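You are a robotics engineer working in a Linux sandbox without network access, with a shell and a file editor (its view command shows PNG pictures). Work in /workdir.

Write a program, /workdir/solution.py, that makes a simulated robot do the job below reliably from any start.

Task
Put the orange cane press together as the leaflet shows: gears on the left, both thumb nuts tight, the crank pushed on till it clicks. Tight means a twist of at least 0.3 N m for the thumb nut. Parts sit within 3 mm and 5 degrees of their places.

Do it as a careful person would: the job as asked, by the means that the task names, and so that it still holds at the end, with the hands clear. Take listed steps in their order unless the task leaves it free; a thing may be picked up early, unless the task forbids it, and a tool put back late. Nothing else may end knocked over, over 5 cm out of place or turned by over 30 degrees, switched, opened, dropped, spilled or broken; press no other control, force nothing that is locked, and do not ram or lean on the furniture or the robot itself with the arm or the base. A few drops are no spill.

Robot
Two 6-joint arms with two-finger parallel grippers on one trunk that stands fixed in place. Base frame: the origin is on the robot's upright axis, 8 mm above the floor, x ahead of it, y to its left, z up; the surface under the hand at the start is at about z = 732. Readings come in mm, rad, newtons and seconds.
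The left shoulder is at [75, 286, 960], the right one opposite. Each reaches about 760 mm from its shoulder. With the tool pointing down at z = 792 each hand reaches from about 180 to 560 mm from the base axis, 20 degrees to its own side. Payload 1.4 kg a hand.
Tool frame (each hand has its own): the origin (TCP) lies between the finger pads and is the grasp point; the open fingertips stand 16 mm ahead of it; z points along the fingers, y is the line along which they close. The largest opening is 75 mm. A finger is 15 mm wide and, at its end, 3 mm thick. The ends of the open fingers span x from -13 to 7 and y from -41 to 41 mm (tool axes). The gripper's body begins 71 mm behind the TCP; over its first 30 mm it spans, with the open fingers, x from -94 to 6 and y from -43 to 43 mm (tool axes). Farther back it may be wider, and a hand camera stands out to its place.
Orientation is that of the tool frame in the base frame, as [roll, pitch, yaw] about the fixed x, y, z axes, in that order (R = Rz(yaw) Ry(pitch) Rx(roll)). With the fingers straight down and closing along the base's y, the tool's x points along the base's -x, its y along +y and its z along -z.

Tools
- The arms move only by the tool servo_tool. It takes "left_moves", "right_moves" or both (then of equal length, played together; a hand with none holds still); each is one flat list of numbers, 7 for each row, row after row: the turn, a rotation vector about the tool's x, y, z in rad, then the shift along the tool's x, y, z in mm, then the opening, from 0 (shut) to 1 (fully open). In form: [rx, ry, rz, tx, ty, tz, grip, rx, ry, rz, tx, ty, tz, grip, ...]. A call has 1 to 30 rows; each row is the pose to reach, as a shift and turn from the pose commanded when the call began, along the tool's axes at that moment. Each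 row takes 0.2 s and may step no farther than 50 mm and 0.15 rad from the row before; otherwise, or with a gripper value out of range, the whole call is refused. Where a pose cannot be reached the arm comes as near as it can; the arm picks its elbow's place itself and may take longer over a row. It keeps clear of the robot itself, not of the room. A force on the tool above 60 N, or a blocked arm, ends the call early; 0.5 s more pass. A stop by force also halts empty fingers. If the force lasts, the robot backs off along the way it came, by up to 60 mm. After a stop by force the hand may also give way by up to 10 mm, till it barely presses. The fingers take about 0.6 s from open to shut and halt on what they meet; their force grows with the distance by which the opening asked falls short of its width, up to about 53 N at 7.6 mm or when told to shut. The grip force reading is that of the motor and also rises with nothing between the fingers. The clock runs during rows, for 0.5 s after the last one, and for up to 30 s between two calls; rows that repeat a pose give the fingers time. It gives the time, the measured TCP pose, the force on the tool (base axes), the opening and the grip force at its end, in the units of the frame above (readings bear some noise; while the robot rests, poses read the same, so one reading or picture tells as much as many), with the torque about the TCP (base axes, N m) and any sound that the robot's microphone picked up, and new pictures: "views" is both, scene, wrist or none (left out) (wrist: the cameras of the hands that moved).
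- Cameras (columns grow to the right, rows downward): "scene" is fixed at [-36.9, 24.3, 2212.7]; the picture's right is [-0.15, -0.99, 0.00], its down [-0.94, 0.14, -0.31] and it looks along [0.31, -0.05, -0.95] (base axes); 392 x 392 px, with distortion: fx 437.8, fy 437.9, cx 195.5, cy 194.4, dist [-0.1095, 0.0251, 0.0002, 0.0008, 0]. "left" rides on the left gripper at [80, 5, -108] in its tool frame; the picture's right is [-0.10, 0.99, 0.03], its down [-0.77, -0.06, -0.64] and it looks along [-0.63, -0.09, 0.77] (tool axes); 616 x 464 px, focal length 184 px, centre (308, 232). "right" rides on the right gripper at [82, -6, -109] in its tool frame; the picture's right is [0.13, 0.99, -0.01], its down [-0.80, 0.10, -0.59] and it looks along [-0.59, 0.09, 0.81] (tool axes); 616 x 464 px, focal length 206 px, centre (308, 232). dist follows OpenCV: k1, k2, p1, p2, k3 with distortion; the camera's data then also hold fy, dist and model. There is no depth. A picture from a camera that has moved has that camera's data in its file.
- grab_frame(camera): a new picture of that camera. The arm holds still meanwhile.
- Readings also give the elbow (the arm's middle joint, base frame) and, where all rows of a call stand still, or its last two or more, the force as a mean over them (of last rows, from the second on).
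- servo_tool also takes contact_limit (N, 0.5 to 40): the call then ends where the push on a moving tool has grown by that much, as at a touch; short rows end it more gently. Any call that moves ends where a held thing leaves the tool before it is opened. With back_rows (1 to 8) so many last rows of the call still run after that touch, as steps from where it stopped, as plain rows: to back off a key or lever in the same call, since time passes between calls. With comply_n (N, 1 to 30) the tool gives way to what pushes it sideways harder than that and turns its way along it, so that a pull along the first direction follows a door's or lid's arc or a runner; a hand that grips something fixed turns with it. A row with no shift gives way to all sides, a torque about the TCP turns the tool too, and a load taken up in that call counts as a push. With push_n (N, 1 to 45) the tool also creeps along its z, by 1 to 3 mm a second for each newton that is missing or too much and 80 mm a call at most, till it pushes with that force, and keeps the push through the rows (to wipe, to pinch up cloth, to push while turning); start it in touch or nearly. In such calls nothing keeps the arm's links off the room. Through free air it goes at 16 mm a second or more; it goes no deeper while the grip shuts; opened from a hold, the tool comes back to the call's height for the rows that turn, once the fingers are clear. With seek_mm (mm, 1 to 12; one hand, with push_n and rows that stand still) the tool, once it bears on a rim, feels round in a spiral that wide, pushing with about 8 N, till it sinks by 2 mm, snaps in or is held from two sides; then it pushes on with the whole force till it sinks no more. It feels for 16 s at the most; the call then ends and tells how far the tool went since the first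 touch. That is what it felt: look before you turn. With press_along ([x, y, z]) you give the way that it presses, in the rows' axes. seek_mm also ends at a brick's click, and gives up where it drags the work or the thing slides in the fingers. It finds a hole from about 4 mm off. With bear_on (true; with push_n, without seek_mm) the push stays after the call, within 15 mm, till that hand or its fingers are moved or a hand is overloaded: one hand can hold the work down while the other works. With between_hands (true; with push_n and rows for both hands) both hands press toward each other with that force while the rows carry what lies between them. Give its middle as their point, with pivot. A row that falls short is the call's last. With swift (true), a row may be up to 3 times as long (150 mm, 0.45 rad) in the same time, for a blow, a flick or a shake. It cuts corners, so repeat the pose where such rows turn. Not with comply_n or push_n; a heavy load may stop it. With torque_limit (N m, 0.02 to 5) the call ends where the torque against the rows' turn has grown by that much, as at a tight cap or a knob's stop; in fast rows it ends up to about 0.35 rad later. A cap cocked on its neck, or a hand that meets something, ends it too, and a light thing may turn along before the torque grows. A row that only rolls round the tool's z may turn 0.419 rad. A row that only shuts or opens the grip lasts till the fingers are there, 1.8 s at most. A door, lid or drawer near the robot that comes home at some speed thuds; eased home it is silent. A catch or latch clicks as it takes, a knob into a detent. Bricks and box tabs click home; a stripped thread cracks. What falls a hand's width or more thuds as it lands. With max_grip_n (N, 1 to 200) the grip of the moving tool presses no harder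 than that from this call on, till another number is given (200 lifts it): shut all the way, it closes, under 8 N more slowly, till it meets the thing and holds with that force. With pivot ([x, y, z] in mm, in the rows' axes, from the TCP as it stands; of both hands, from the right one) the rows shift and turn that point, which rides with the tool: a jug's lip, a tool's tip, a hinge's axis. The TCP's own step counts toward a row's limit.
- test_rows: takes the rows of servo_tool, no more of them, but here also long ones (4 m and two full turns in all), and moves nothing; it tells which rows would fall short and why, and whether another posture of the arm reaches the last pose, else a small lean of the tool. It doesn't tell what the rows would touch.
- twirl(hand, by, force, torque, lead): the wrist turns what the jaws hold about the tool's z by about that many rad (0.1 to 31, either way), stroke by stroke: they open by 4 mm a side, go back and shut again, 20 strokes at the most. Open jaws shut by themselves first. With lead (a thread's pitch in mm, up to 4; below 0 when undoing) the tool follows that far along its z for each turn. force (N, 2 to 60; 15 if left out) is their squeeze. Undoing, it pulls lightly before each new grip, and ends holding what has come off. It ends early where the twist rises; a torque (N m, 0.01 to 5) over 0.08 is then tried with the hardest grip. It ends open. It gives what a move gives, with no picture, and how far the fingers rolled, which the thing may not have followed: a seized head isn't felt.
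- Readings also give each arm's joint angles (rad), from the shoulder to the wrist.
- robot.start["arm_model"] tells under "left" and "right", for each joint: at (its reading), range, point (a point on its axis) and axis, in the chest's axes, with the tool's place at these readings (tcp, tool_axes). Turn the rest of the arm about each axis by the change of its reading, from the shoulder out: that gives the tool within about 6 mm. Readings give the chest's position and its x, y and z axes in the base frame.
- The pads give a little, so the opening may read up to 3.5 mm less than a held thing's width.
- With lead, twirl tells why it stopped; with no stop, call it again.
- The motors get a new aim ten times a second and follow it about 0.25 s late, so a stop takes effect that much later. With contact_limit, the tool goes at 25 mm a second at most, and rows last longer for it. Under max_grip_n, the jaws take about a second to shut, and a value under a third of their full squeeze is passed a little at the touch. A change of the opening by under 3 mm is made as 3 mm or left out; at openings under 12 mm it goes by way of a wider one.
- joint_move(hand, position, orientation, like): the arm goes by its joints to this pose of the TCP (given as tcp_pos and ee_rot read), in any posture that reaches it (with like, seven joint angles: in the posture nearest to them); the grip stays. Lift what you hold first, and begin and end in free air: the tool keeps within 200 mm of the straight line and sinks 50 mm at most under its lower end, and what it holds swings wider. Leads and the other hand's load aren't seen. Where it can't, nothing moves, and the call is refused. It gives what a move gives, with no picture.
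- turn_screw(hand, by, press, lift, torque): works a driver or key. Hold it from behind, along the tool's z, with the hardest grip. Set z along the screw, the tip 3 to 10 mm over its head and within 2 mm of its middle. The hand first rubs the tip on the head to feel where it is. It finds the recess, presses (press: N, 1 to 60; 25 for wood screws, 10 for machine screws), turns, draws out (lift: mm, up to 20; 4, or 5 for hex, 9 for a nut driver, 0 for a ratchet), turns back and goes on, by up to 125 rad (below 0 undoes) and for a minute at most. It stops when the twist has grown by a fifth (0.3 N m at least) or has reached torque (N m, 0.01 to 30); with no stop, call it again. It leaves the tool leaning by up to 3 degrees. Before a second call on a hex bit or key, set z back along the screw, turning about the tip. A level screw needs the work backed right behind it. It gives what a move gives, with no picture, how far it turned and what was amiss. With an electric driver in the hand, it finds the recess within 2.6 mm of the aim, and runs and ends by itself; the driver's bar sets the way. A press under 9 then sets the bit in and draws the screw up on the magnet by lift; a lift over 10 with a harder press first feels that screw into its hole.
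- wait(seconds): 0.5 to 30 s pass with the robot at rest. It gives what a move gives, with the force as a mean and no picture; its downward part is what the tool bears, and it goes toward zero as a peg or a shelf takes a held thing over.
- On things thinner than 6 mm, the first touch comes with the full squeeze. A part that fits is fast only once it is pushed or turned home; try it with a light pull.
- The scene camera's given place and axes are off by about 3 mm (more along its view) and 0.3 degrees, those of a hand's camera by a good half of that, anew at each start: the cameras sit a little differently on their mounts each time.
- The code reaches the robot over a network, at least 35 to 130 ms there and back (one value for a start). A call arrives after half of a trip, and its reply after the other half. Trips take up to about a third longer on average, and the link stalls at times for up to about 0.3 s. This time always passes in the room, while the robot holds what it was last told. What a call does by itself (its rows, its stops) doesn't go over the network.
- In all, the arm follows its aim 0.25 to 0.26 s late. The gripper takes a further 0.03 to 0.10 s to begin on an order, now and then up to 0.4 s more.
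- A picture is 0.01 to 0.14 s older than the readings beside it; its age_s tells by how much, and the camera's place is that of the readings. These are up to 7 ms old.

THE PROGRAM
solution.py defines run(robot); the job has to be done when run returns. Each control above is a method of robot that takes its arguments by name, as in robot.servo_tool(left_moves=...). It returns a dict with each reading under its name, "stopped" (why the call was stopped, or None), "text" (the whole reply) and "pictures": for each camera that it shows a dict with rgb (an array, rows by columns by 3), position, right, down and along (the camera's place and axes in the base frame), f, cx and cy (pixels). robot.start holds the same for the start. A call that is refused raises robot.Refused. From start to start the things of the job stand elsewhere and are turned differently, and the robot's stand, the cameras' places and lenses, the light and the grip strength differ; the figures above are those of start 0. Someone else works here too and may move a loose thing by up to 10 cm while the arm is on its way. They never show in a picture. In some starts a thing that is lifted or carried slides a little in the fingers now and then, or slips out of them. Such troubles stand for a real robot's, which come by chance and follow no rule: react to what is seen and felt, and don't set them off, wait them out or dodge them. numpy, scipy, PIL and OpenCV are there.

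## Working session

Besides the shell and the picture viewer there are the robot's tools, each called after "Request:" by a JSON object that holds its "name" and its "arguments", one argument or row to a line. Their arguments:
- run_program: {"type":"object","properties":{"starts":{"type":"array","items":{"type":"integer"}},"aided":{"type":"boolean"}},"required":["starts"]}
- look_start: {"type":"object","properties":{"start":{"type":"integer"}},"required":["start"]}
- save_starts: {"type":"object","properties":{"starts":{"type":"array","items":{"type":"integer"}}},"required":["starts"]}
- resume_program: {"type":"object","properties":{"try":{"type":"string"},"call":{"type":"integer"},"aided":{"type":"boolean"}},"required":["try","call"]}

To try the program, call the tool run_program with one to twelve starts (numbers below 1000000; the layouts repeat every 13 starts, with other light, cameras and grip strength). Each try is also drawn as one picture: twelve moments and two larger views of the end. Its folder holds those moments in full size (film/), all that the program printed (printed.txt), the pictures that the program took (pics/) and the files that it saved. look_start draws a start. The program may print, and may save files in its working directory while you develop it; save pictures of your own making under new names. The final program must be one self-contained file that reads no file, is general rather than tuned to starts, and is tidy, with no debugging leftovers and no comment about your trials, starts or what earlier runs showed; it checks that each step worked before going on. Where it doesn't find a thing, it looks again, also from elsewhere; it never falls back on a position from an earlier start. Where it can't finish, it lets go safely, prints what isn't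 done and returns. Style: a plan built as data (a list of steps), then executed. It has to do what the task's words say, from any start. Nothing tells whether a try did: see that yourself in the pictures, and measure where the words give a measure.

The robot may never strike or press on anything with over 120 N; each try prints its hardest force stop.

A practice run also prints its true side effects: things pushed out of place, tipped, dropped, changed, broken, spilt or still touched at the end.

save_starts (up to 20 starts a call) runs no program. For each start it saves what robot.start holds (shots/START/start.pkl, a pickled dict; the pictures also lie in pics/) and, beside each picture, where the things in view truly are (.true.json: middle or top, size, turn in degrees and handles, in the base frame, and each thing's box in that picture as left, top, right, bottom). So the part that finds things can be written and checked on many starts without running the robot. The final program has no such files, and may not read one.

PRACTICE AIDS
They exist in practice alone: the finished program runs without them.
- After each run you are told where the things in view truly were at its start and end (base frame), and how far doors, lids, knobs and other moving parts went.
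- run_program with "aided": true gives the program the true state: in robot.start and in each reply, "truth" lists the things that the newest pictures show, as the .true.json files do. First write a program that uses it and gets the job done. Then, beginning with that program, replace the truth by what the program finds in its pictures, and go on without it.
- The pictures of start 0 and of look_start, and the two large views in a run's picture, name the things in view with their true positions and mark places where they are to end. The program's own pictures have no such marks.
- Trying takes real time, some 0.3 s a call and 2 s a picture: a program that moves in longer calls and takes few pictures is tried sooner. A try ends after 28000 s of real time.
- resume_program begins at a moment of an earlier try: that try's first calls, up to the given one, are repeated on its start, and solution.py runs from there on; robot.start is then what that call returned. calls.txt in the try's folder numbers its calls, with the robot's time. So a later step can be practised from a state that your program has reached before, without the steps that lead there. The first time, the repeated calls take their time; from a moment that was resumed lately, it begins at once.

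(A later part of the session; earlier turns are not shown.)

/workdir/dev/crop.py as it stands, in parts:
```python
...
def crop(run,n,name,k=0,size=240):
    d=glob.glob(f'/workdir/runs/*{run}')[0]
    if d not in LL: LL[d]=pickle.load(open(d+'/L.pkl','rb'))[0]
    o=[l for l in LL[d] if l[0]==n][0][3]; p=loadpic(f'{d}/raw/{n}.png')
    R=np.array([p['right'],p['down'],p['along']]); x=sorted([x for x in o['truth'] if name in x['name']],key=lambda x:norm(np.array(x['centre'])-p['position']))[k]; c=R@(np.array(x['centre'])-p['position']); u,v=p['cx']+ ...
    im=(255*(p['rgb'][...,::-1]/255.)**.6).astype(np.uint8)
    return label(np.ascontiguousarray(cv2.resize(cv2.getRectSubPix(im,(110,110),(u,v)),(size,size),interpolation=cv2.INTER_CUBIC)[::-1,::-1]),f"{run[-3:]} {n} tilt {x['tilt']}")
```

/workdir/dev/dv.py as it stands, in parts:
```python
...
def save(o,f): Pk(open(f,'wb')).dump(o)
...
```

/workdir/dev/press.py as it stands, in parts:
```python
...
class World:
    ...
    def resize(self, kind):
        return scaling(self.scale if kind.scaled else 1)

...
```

View /tmp/m.png

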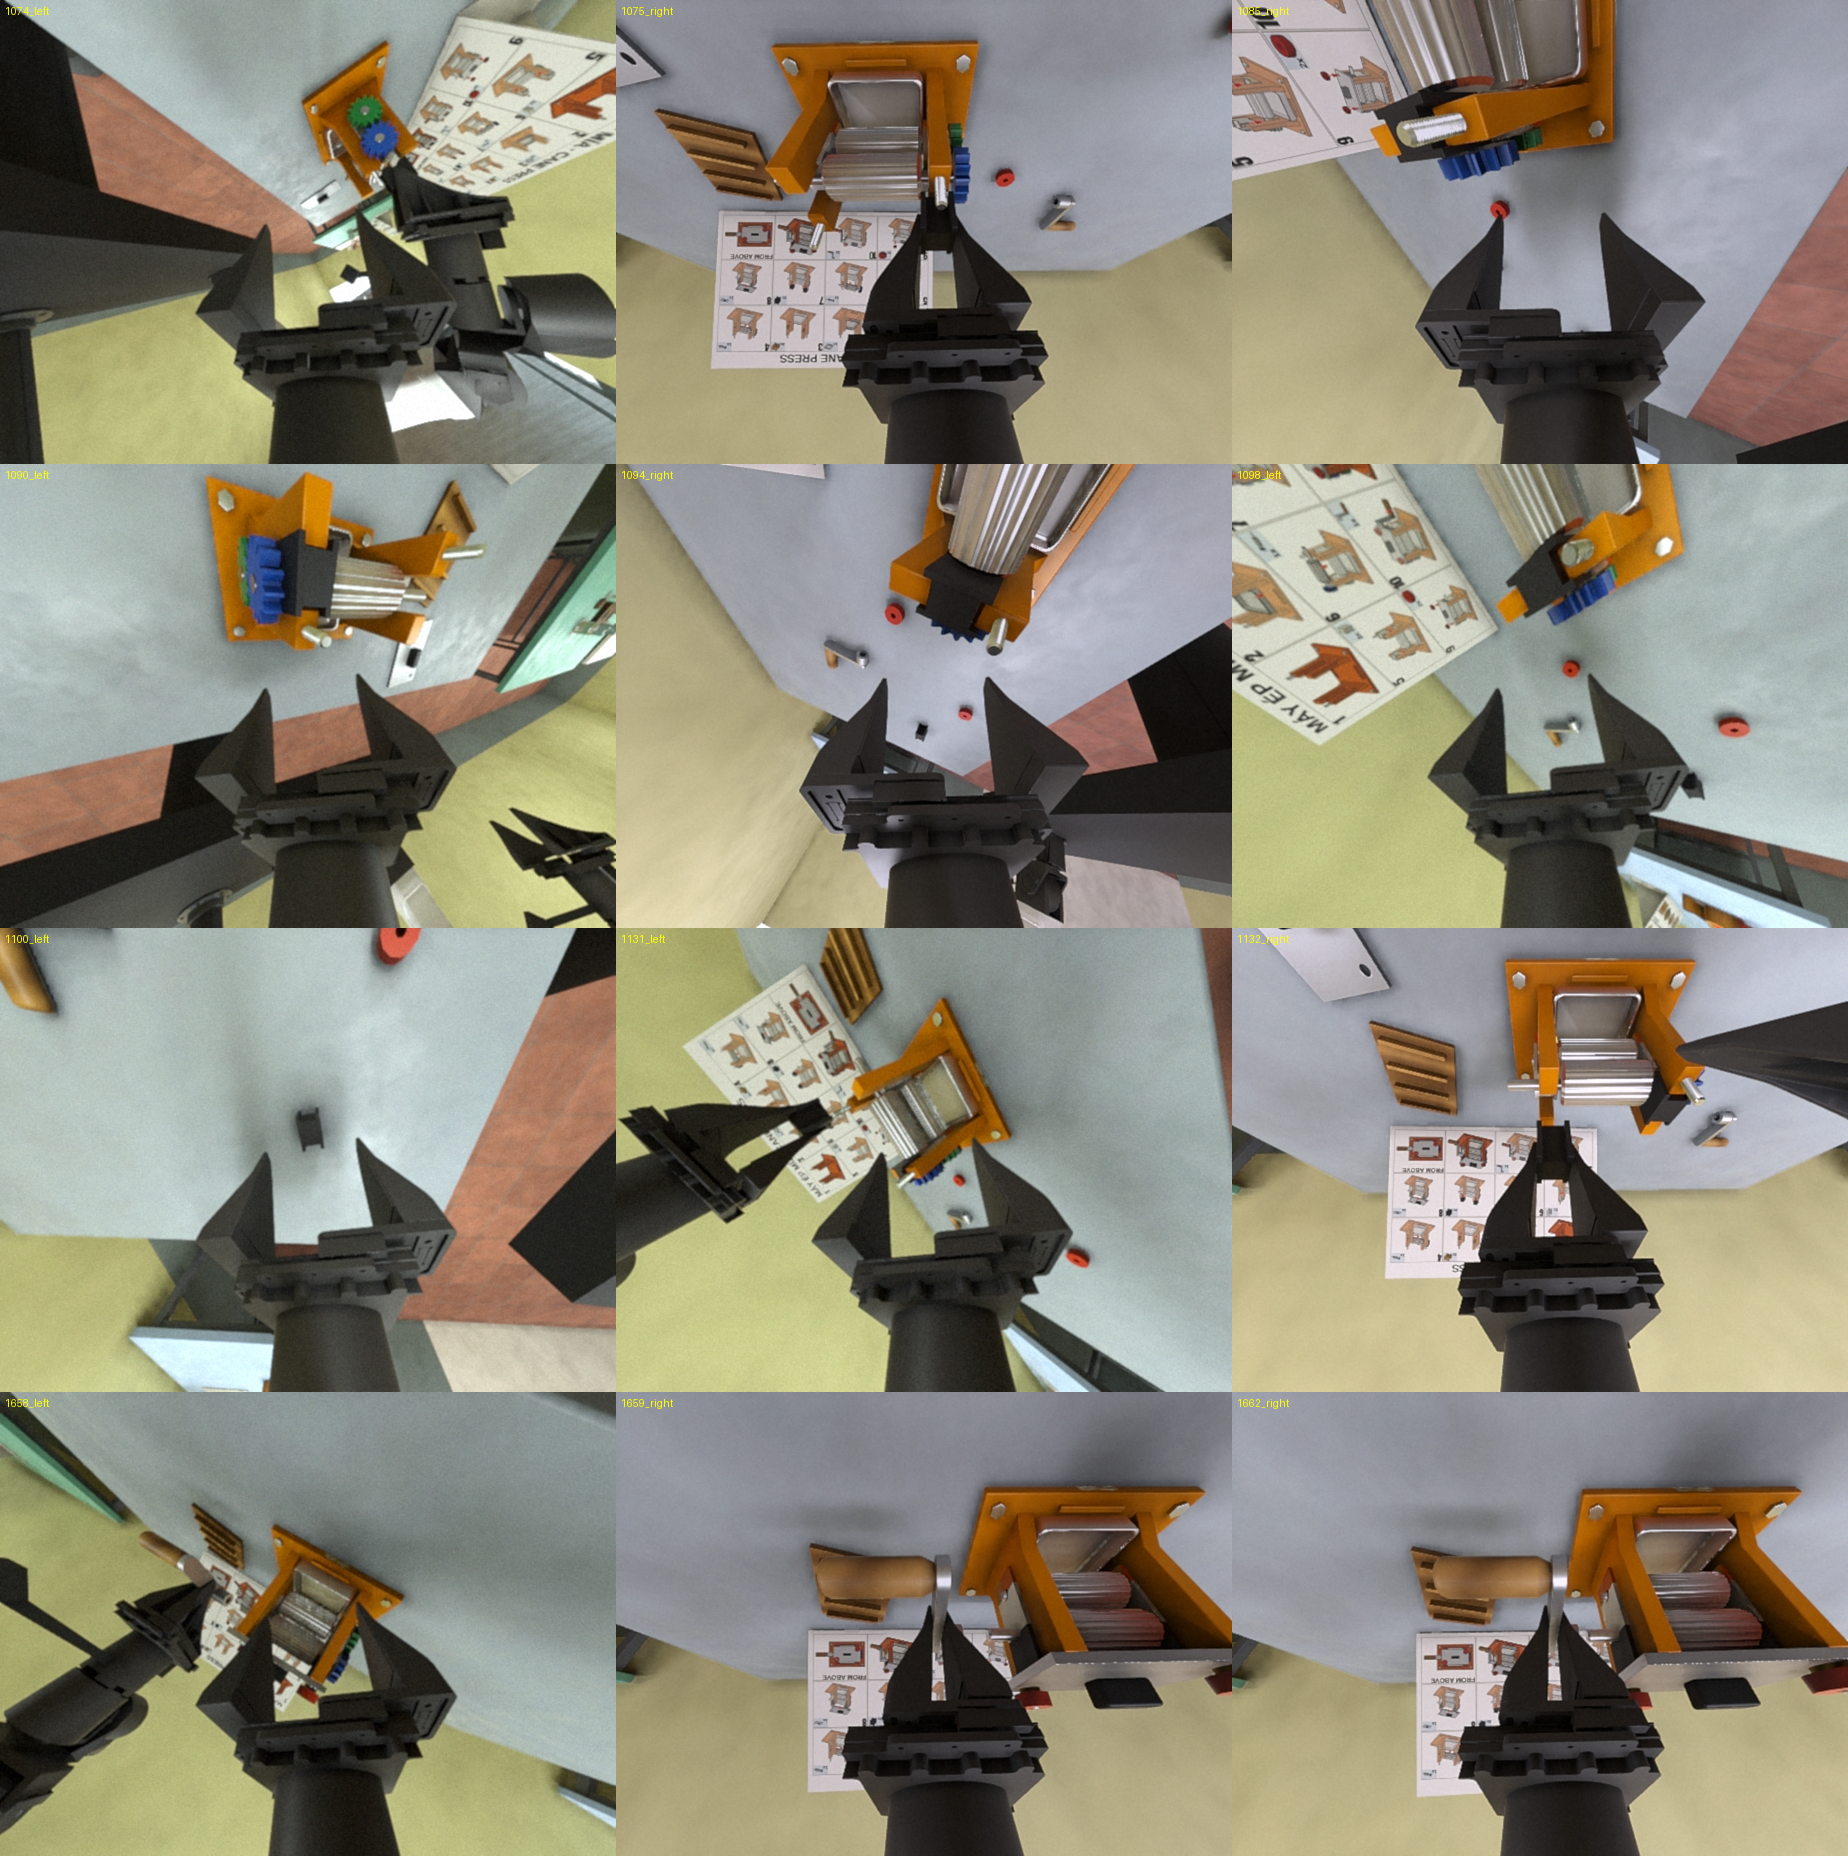

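```bash
cd /workdir && python3 - <<'E'
from PIL import Image, ImageDraw
items=[("1085_right",(110,40,330,205)),("1090_left",(200,30,420,195)),("1094_right",(240,40,460,205)),("1098_left",(240,20,460,185)),("1132_right",(340,90,560,255)),("1146_right",None),("1148_right",None),("1154_right",None),("1662_right",(330,180,616,394))]
W=Image.new('RGB',(660*3,495*3))
for i,(n,b) in enumerate(items):
    im=Image.open(f'runs/073_start530/pics/{n}.png').convert('RGB')
    if b: im=im.crop(b)
    im=im.resize((660,495),Image.BICUBIC).rotate(180).point(lambda v:int(255*(v/255)**0.7)); ImageDraw.Draw(im).text((5,5),n,fill=(255,255,0))
    W.paste(im,(660*(i%3),495*(i//3)))
W.save('/tmp/m.png')
E
head -40 dev/rp.py; cat dev/harness.py
```

```text
"replay helpers: feed recorded pictures to a saved worker"
from dv import *
def replay(run,s):
    d=glob.glob(f'/workdir/runs/{run}*')[0]; w,i,n=load(f'{d}/s{s}.pkl'); L,A=pickle.load(open(d+'/L.pkl','rb')); N={l[0]:l for l in L}
    def at(n):
        for h in w.hands:
            o=[l[3] for l in L if l[0]<=n and h.side+'_tcp_pos' in l[3]][-1]; h.take(o)
            m=[l[0] for l in L if l[0]<=n and l[1]=='grab_frame' and l[2]['camera']==h.side]
            if m: h.picture=lambda m=m[-1]:loadpic(f'{d}/raw/{m}.png')
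        return N[n][3].get('truth')
    return w,PLAN[i],at,N
def zoom(v,items,p,r=30,size=500):
    sc=size/(2*r); c=v.project(apply(inv(v.pose()),[p]))[0]; M=np.array([[sc,0,(r-c[0])*sc],[0,sc,(r-c[1])*sc]])
    im=cv2.warpAffine(np.ascontiguousarray((255*(v.rgb[...,::-1]/255.)**0.8).astype(np.uint8)),M,(size,size),flags=cv2.INTER_CUBIC)
    for k,(sh,T) in enumerate(items):
        C=inv(v.pose())@T; uv=v.project(apply(C,sh.edges_seen(origin(inv(C)),3000)[:,0]))@M[:,:2].T+M[:,2]
        for q in uv: cv2.circle(im,tuple(np.round(np.clip(q,-999,9999)*16).astype(int)),20,[(255,0,255),(255,255,0),(0,255,0)][min(k,2)],-1,cv2.LINE_AA,4)
    return np.ascontiguousarray(im[::-1,::-1])
from dv import *
import traceback,json
class Proxy:
    def __init__(s,r): s.r=r; s.start=r.start; s.Refused=r.Refused; s.n=0; s.L=[]; s.truth=None; s.clock=0; s.k=0; s.swung=0; s.last=-9; s.rs=[]
    def __getattr__(s,name):
        def f(**k):
            s.n+=1; o=getattr(s.r,name)(**k); s.L.append((s.n,name,k,{a:b for a,b in o.items() if a!='pictures'}))
            if o.get('truth') and o.get('pictures'): s.truth=o['truth']
            for c,p in (o.get('pictures') or {}).items():
                os.makedirs('raw',exist_ok=True); cv2.imwrite(f'raw/{s.n}.png',p['rgb'][...,::-1]); json.dump({a:np.array(b).tolist() for a,b in p.items() if a!='rgb'},open(f'raw/{s.n}.json','w'))
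            s.clock=o.get('clock',s.clock)
            for l in o['text'].split('\n'):
                if any(x in l.lower() for x in('sound','heard','click','thud','crack')) or l.startswith('stopped') and 'grew' not in l and 'touch' not in l: print(f'   [{s.n}] !!',l[:200])
            return o
        return f
def install(P,cfg):
    tk=Arm.take
    def take(h,r): tk(h,r); h.force=np.array(r[h.side+'_wrist_force']); h.moment=np.array(r[h.side+'_moment'])
    Arm.take=take
    def trace(cls,name,fmt):
        f=getattr(cls,name)
        def g(*a,**k):
            n=P.n; r=f(*a,**k); t=fmt(r,*a,**k)
            if t: print(f'  [{n}-{P.n}] {name}',t)
            return r
        setattr(cls,name,g)
    def fs(r,h,goal,within,point=np.eye(4),axes=np.eye(4),*a,**k): return f'{r:.1f} '+str((np.kron(np.eye(2),inv(axes[:3,:3]))@difference(h.pose()@point,goal)*np.repeat([1,1/DEG],3)).round(1))+f' F{h.force.round()}'
    trace(Hand,'settle',fs)
    trace(Hand,'grip',lambda r,h,o,*a,**k:f'{o:.0f} -> {h.width}')
    trace(Hand,'weigh',lambda r,h,*a:h.weight and f'{h.weight:.2f} +-{h.weight_variance**.5:.2f} F{h.force.round()}')
    def fg(r,h,wp,*a,**k):
        if sys._getframe(2).f_code.co_name in('slide',): return 'off '+str((difference(h.pose(),h.pose(wp[-1]))*np.repeat([1,1/DEG],3)).round(1))+f' F{h.force.round()}'
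    trace(Hand,'feel',lambda r,h,p:f'{r} off '+str((difference(h.pose(),p[-1])*np.repeat([1,1/DEG],3)).round(1))+f' F{h.force.round()}')
    if cfg.get('GLIDES'): trace(Hand,'glide',fg)
    trace(Hand,'play',lambda r,h,*a,**k:P.A.append((P.n,h.side,h.aim,h.q,h.force,h.moment,h.width,h.drag.copy())))
    trace(Planner,'best_grip',lambda r,p,t,*a,**k:r and f'{r[0].side} at {origin(t.pose()).round()} turn {heading(inv(t.pose())@r[1]@inv(r[2]))/DEG:.0f} tilt {math.acos(-r[1][2,2])/DEG:.0f}')
    trace(Planner,'best_pull',lambda r,p,t:f'!! PULL {r[0].side} {origin(t.pose())[:2].round()} by {r[2][:2].round()} tilt {math.acos(-r[1][2,2])/DEG:.0f}')
    trace(Worker,'drag',lambda r,w,t,*a:f'!! to {origin(t.pose())[:2].round()}')
    trace(Hand,'push',lambda r,h,f,p:f'{norm(f):.0f} F{h.force.round()}')
    wl=Worker.way_left
    def way_left(w,t,s):
        r=wl(w,t,s); f=sys._getframe(1)
        if f.f_code.co_name=='enter' and P.swung==P.n: P.swung=0; print(f'  depth {s.entry-r:.1f}',t.carrier.force)
        elif f.f_code.co_name in('lower_in','push_on'): print(f'  left {r:.1f}')
        return r
    Worker.way_left=way_left
    trace(Hand,'swing',lambda r,h,t:setattr(P,'swung',P.n))
    def fc(r,w,t,s):
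        W=w.world; m=[x for x in P.truth or () if t.kind.name in x['name']]; x=m and min(m,key=lambda x:norm(centre(W,t)-x['centre']))
        return f"off {(difference(P.loc,W.sized(s.seat))*np.repeat([1,1/DEG],3)).round(1)} "+(f"truth {x['centre']} {x['yaw']} {x['tilt']}" if x else '')
    for s in PLAN:
        if s.finish is Worker.check_seat: s.finish=lambda w,t,s:w.check_seat(t,s)
    trace(Worker,'check_seat',fc)
    def fl(r,w,v,t,*a): P.loc=t.place.value; return t.carrier is w.frame and f'{r:.2f}'
    trace(World,'locate',fl)
    trace(Worker,'survey',lambda r,w,*a:f'scale {w.world.scale:.3f} {origin(w.world.frame.pose()).round()} '+' '.join(t.kind.name[:5]+str(origin(t.pose()).round().astype(int)[:2]) for t in w.world.loose_things()))
    ob=World.observe; P.A=[]; os.makedirs('ov',exist_ok=True)
    def observe(w,v,t,*a,**k):
        b=inv(w.frame.pose())@t.pose(); r=ob(w,v,t,*a,**k); who=sys._getframe(1).f_code.co_name
        if t is w.frame:
            if r>getattr(v,'fr',9)+.035 and r>.43: print(f'  [{P.n}] REFRAME {v.fr:.2f} -> {r:.2f}')
            v.fr=max(r,getattr(v,'fr',-1))
        P.rs.append(r)
        if who not in("look","survey","best_fit","rating") and not (a and a[0]==np.inf) and not who.startswith("<"):
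            d=difference(inv(w.frame.pose())@t.pose(),b)*np.repeat([1,1/DEG],3); R=lambda x:'-' if x is None else '%.2f'%x
            print(f'  [{P.n}] {who} {R(r)} frame {R(getattr(v,"fr",None))} moved {d.round(1)}'+(' true '+str((-terr(w,t,P.truth)[0]+origin(w.frame.pose())).round(1)) if P.truth and terr(w,t,P.truth)[0] is not None else ''))
            cv2.imwrite(f'ov/{P.n}.jpg',label(draw(v,[(x.kind.shape,w.body(x),w.blockers(v,x)) for x in [t]+[x for x in w.things if x is w.frame or x.carrier is w.frame and x is not t]],3,crop=60,size=(520,520)),f'{P.n} {who} {R(r)}'))
        return r
    World.observe=observe
    tr=World.track
    def track(w,views,t,*a):
        b=inv(w.frame.pose())@t.pose(); P.rs=[]; r=tr(w,views,t,*a); d=difference(inv(w.frame.pose())@t.pose(),b)*np.repeat([1,1/DEG],3)
        m=[x for x in P.truth or () if t.kind.name in x['name']]; x=m and min(m,key=lambda x:norm(centre(w,t)-x['centre']))
        print(f'  [{P.n}] track',*(round(100*x) for x in P.rs),'fr',*(round(100*getattr(v,'fr',0)) for v in views),f'moved {d.round(1)}'+(f" true {(x['centre']-centre(w,t)+origin(w.frame.pose())).round(1)} tilt {math.acos(min(1,t.pose()[2,2]))/DEG:.1f}/{x['tilt']}" if x else ''))
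        for k,v in enumerate(views): cv2.imwrite(f'ov/{P.n+1-len(views)+k}.jpg',label(draw(v,[(x.kind.shape,w.body(x),w.blockers(v,x)) for x in [t]+[x for x in w.things if x is w.frame or x.carrier is w.frame and x is not t]],3,crop=45,size=(520,520)),f'{P.n+1-len(views)+k}'))
        return r
    World.track=track
def run(robot):
    sys.stdout=open('log.txt','w',buffering=1); cfg={}; exec(open('/workdir/dev/cfg.py').read(),globals(),cfg); P=Proxy(robot); install(P,cfg); t0=time.process_time()
    adv=Worker.advance; print(' ',os.getcwd())
    def advance(w,step,planner):
        P.k=getattr(P,'k',0)+1 if getattr(P,'last',-9)>=P.n-1 else 0; P.last=P.n
        if P.k>30: raise RuntimeError('stuck')
        save((w,PLAN.index(step),P.n),f's{P.n}.pkl'); print(f'[{P.n}] {step.title} t={P.clock:.0f} cpu={time.process_time()-t0:.0f}'); return adv(w,step,planner)
    Worker.advance=advance
    try:
        if cfg.get('RESUME'): w,first,P.n=load('/workdir/runs/'+cfg['RESUME'],P)
        else: w,first=Worker(P),0; w.begin()
        if 'pre' in cfg: cfg['pre'](w,P)
        for i in cfg.get('STEPS',range(99)):
            if first<=i<len(PLAN) and not w.carry_out(PLAN[i]): print('GAVE UP'); break
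        if 'STEPS' not in cfg: w.park()
        save((w,i+1 if 'i' in dir() else first,P.n),f's{P.n}.pkl'); print('END',P.n,P.clock,round(time.process_time()-t0),'MB',__import__('resource').getrusage(0).ru_maxrss//1024)
        if 'post' in cfg: cfg['post'](w,P)
    except Exception: traceback.print_exc(file=sys.stdout)
    pickle.dump((P.L,P.A),open('L.pkl','wb'))
```

View /tmp/m.png

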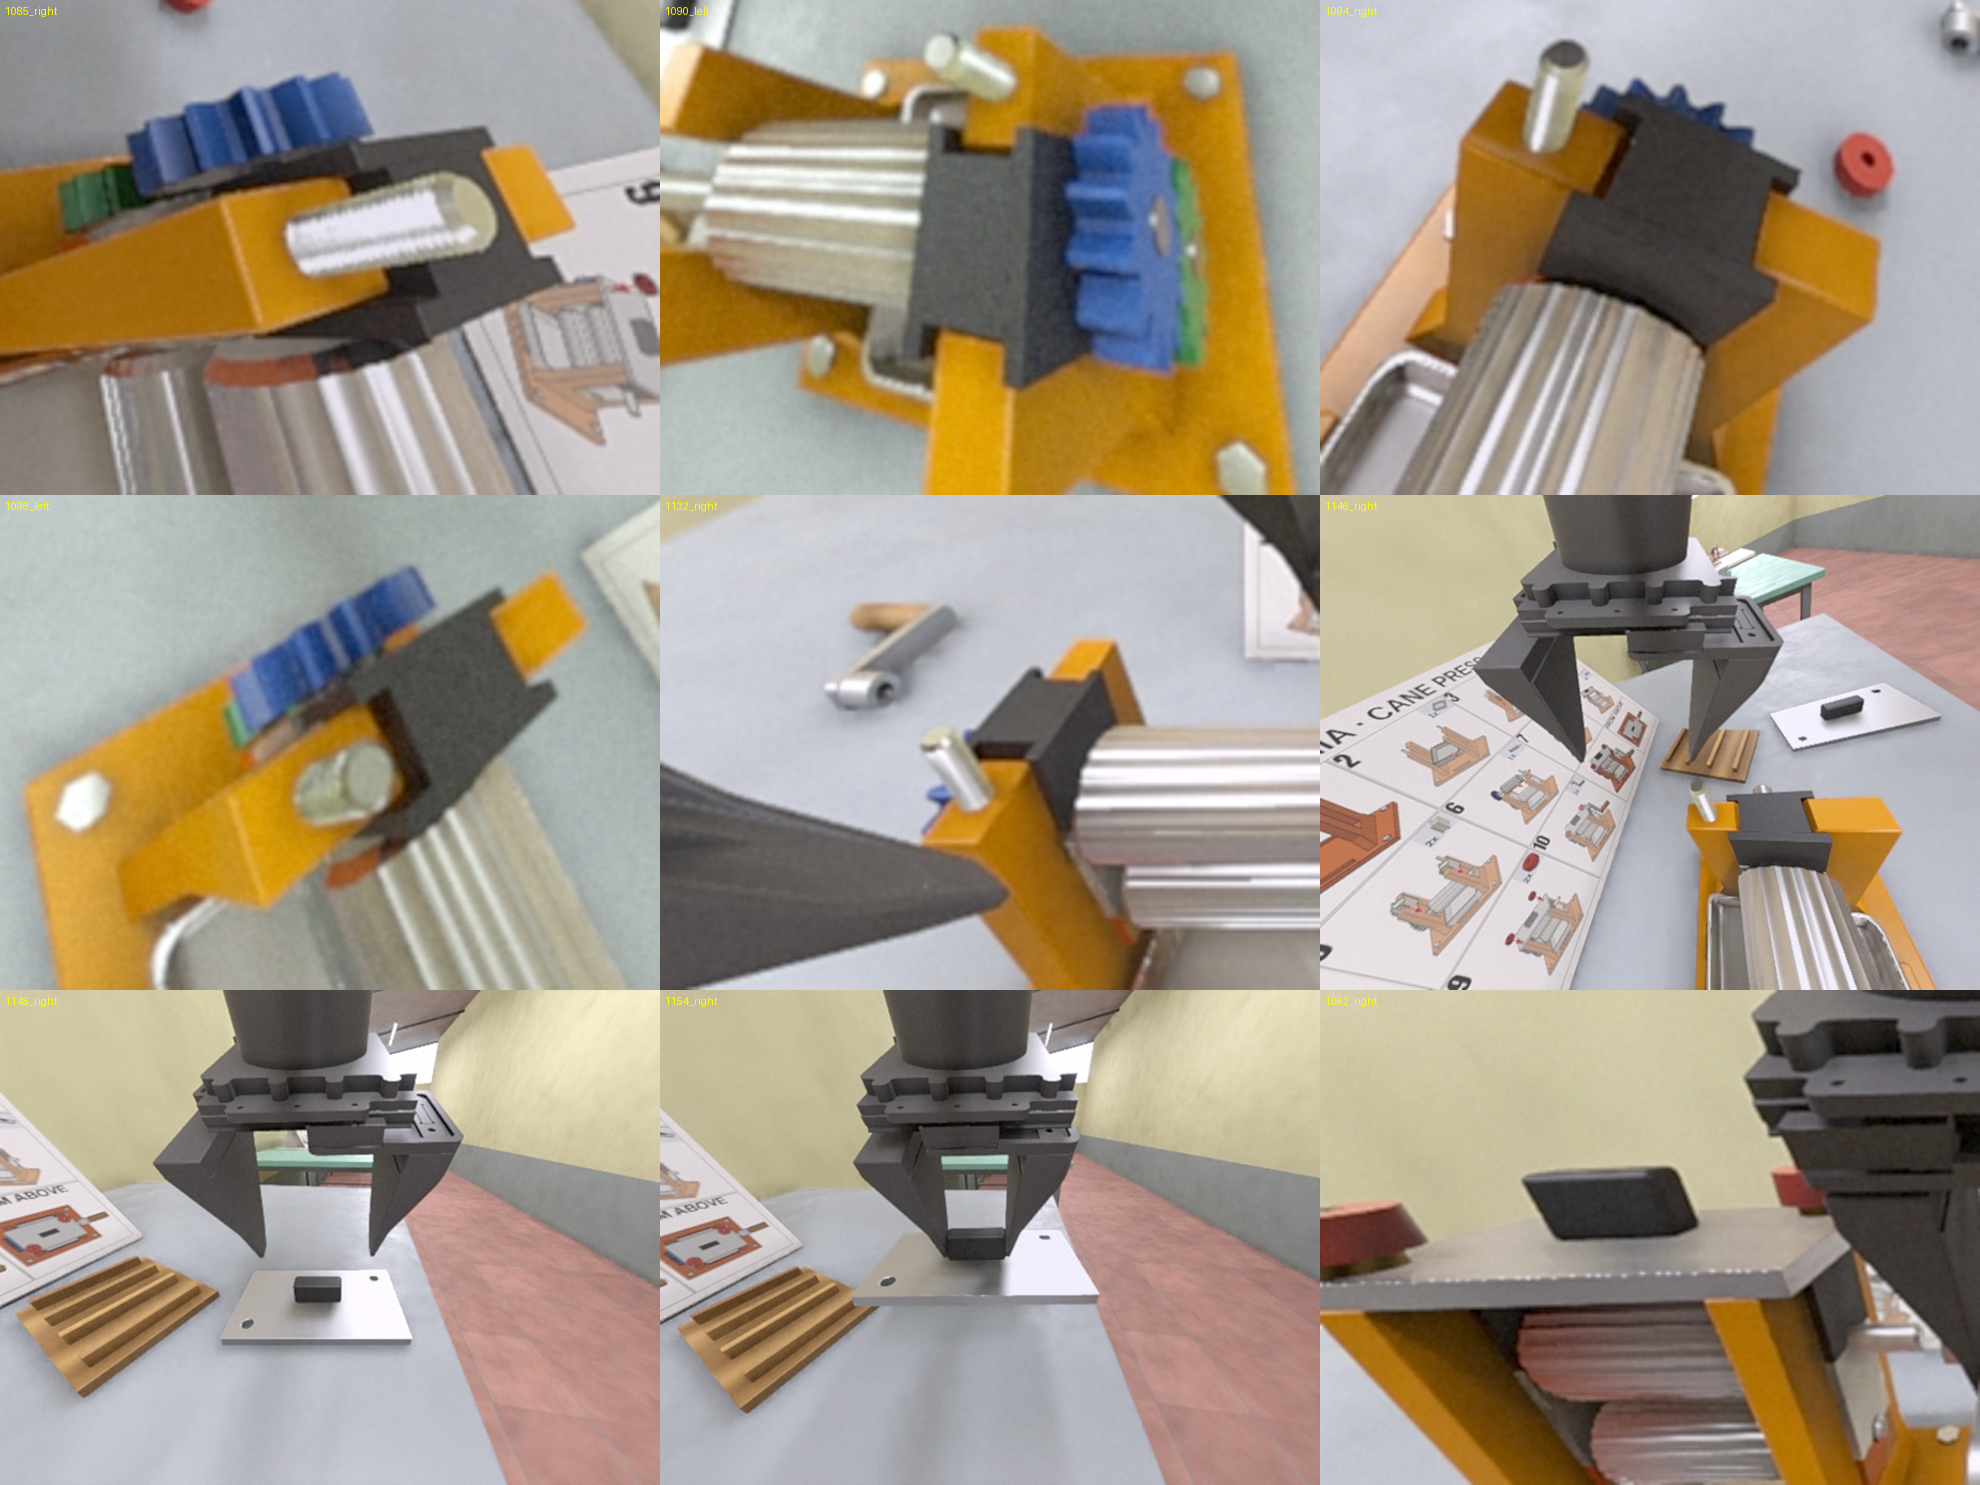

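```bash
cd /workdir && cat src/p2_shapes.py | sed -n 95,208p; sed -n 248,275p src/p9_work.py
```

```text
        rows = self.edges.copy()
        front1, front2 = (((eye - rows[:, 0]) * rows[:, k]).sum(1) > 0 for k in (2, 3))
        rows[:, 4, 2] = np.where(front1 ^ front2, 1.0, 0.35) / (1 + (200 * rows[:, 4, 1] / norm(eye - rows[:, 0]))**4)
        rows = rows[(front1 ^ front2) | (front1 & (rows[:, 4, 0] > 0))]
        stride = len(rows) // most + 1
        rows = rows[::stride] * np.array([1, stride, 1, 1, 1])[:, None]
        return rows[~self.hides(eye, rows[:, 0])]

    def faces_seen(self, eye, most):
        """Points on the faces in sight, how squarely they are seen and their colours."""
        points, normals, colours = self.faces
        squarely = (unit(eye - points) * normals).sum(1)
        i = np.flatnonzero((squarely > 0.15) & ~np.isin(colours, PLAIN))
        i = i[::len(i) // most + 1]
        i = i[~self.hides(eye, points[i])]
        return points[i], squarely[i], colours[i]


# Sizes of the press at scale 1. Its x points away from the robot and its y to the gears' side.
PLAIN = ("steel", "fluted")
EDGE_SLACK = {"green": 1.2, "blue": 1.2, "fluted": 0.4}
BASE_TOP, SLOT_FOOT, POST_TOP, STUD_TOP = 12, 46.5, 150, 175.3
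CHEEK_Y, STUD_X = 58, 29
BRASS_HEIGHT, WHITE_HEIGHT, BLACK_HEIGHT = 22, 46.2, 33.8
GREEN_AXIS = SLOT_FOOT + BRASS_HEIGHT
BLUE_AXIS = GREEN_AXIS + WHITE_HEIGHT
GREEN_END, BLUE_END, ROLLER_PLAY = 72, 99, 5
PLATE_THICKNESS, NUT_HEIGHT, NUT_WIDTH, HUB_LENGTH = 8, 17, 29, 20
THREAD_LENGTH, THREAD_PITCH = 8.4, 1.25
REST_AXIS, REST_SPACING, PAN_EDGE = 32.5, 36.5, 55


def frame_shape():
    solids = [("warm", box(72, 100, (1, BASE_TOP)))]
    for side in (-1, 1):
        cheek = (side * (CHEEK_Y - 7.5), side * (CHEEK_Y + 7.5))
        foot = [(-55, BASE_TOP), (55, BASE_TOP), (41.7, SLOT_FOOT), (-41.7, SLOT_FOOT)]
        post = np.array([(14.7, SLOT_FOOT), (41.7, SLOT_FOOT), (41.7, POST_TOP), (16.3, POST_TOP), (14.7, POST_TOP - 3)])
        solids += [("warm", prism(outline, "y", cheek)) for outline in (foot, post, post * (-1, 1))]
        solids += [("steel", lathe([(POST_TOP, 4), (STUD_TOP, 4)], "z", (-side * STUD_X, side * CHEEK_Y), 12)),
                   ("warm", box((side * 57.5, side * 62), 30, (BASE_TOP, 17.5)))]
    return Shape(solids, 3)


def bearing_shape(colour, height, cradle_up, cradle_down):
    solids = []
    cradle = [(0, 6.5), (3.4, 5.4), (5.9, 3.0), (8.4, 0), (14, 0)]
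    for side in (-1, 1):
        solids += [box((side * 14, side * 20), (y * 8.6, y * 12.5), (0, height)) for y in (-1, 1)]
        for piece in zip(cradle, cradle[1:]):
            outline = [(side * x, z) for x, depth in piece for z in (cradle_down * depth, height - cradle_up * depth)]
            solids.append(prism(outline, "y", (-12.5, 12.5)))
    return Shape([(colour, solid) for solid in solids], 1.5)


def roller_solids(colour, end, at=(0, 0)):
    return [("fluted", lathe([(-44, 19), (-41, 22), (41, 22), (44, 19)], "y", at, 20)),
            ("steel", lathe([(-end, 5), (1 - end, 6), (87.5, 6)], "y", at, 16)),
            (colour, lathe([(74.5, 23.5), (86.5, 23.5)], "y", at, 20))]


def rest_solids():
    rails = [box((x + side * 16.5, x + side * 22.5), 38, (8, 18)) for x in (-REST_SPACING, REST_SPACING) for side in (-1, 1)]
    return [("warm", solid) for solid in [box(68.5, 45.5, (0, 8))] + rails]


def pan_shape():
    def rim(inset):
        arc = (48, 39.6) + (7 - inset) * np.array([(1, 0), (0.71, 0.71), (0, 1)])
        return np.vstack([arc, arc[::-1] * (-1, 1), -arc, arc[::-1] * (1, -1)])

    outer, inner = rim(0), rim(2)
    walls = [prism([outer[k - 1], outer[k], inner[k], inner[k - 1]], "z", (1.5, 24)) for k in range(12)]
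    return Shape([("steel", solid) for solid in walls + [prism(inner, "z", (1.5, 2.7))]], 3)


def plate_shape():
    holes = [((side * STUD_X, -side * CHEEK_Y, PLATE_THICKNESS), 5.5, 1) for side in (-1, 1)]
    return Shape([("steel", box(43, 75, (0, PLATE_THICKNESS))), ("dark", box(7, 21.5, (PLATE_THICKNESS, 30)))], 3, holes)


def nut_shape():
    knob, collar = lathe([(5, 15), (NUT_HEIGHT, 15)], "z", sides=12), lathe([(0, 9), (5, 9)], "z", sides=12)
    return Shape([("red", knob), ("yellow", collar)], 2, [((0, 0, NUT_HEIGHT), 4.2, 1), ((0, 0, 0), 4.2, -1)])


def crank_shape():
    """The origin is the mouth of the hub; the arm hangs down."""
    arm = [(side * x, end) for side in (-1, 1) for x, z in ((11.4, 3.3), (10.2, 7.7), (7, 10.8), (2.7, 12)) for end in (z, -75.5 - z)]
    return Shape([("steel", lathe([(0, 12), (-HUB_LENGTH, 12)], "y")),
                  ("steel", prism(arm, "y", (-HUB_LENGTH, -28))),
                  ("yellow", lathe([(-28, 8.2), (-36.5, 11.8), (-88, 11.8), (-91, 10.2)], "y", (0, -76)))], 2)


@functools.lru_cache(maxsize=None)
def gripper_shape(opening):
    """Fingers and gripper body in the tool frame, at an opening in whole mm."""
    solids = [box((-84, -4), 43, (-84, -69)), box((-92, 6), opening / 2 + 24, (-71, -58)),
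              box((-94, -70), 16, (-104, -71)), lathe([(-84, 29), (-190, 29)], "z", (-44, 0), 12)]
    tip, neck, root = [(-3, 2, 16), (4, 2, 16)], [(6, 8, -12), (-26, 8, -12)], [(-50, 17, -36), (-50, 24, -58)]
    for side in (-1, 1):
        for piece in (tip + neck, neck + root + [(6, 24, -58)], root + [(-92, 24, -55), (-92, 24, -58)]):
            solids.append(np.array([(x, side * (opening / 2 + y), z) for x, thick, z in piece for y in (0, thick)]))
    return Shape([("dark", solid) for solid in solids], 7)


def dark_shape(step, *solids):
    return Shape([("dark", solid) for solid in solids], step)


LINK_SHAPES = (dark_shape(30, box(38, 42, (-35, 300))),
               dark_shape(25, box((-35, 60), 45, (-35, 90)), box((0, 275), 32, (28, 92))),
               dark_shape(15, box((-30, 105), 36, (-32, 40)), box((40, 108), 32, (40, 100))))
SHELF = dark_shape(50, box((-140, 168), 450, (804, 868)), lathe([(862, 45), (2000, 45)], "z", (-60, 0), 8))

    def let_go(self, hand, thing, pose):
        hand.release(12)

    def shove_home(self, hand, thing, pose):
        """Lets the pan go on its near stop; the fingertip outside it shoves it off, so that it drops between the stops."""
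        frame = self.world.frame.pose()
        hand.settle(pose, tolerance(1.2, 0.5, 1.2, (0.6, 2, 0.5)), thing.place.value, frame)
        start = hand.pose()
        hand.release(18)
        tips = np.sort(apply(inv(frame) @ start, box(3, hand.width / 2, [2 * PAD]))[:, 0])
        goal = raised(start, frame[:3, :3] @ (-PAN_EDGE * self.world.scale - tips[1], 0, 3))
        for beyond, within in ((-9, 3), (-2, 1.2), (4, 1.5)):
            hand.settle(raised(goal, beyond * frame[:3, 0]), tolerance(within, 0.8, 2, 1.5), axes=frame, tries=4)
        hand.glide(hand.line(goal, raised(goal, 3 * Z - 6 * frame[:3, 0])), 12, hand.width + 6)

    def leave(self, hand, thing, step, way):
        self.world.hand_over(thing, self.world.frame, self.world.sized(step.seat), twist_spread(1.5, 0.03))
        hand.slide(raised(hand.pose(), way))

    def lower_in(self, hand, thing, step, release):
        """Lowers the held thing into its seat and lets it go. It is lined up anew at each stop and where it snags."""
        drop, grip = step.drops[release], inv(thing.place.value)
        way, left_at = (step.entry + step.hover - drop) * Z, inv(step.seat) @ raised(step.releases[release], step.retake - drop * Z)
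        thing.last_hold = thing.last_hold or (hand, self.world.sized(left_at) @ grip, way, grip, hand.width)
        on_way, stops, snags = self.enter(hand, thing, step, release), [*step.stops, drop], 0
        while snags < 3:
            hand.feel(between(hand.pose(), on_way(stops[0]) @ inv(thing.place.value), 3))
```

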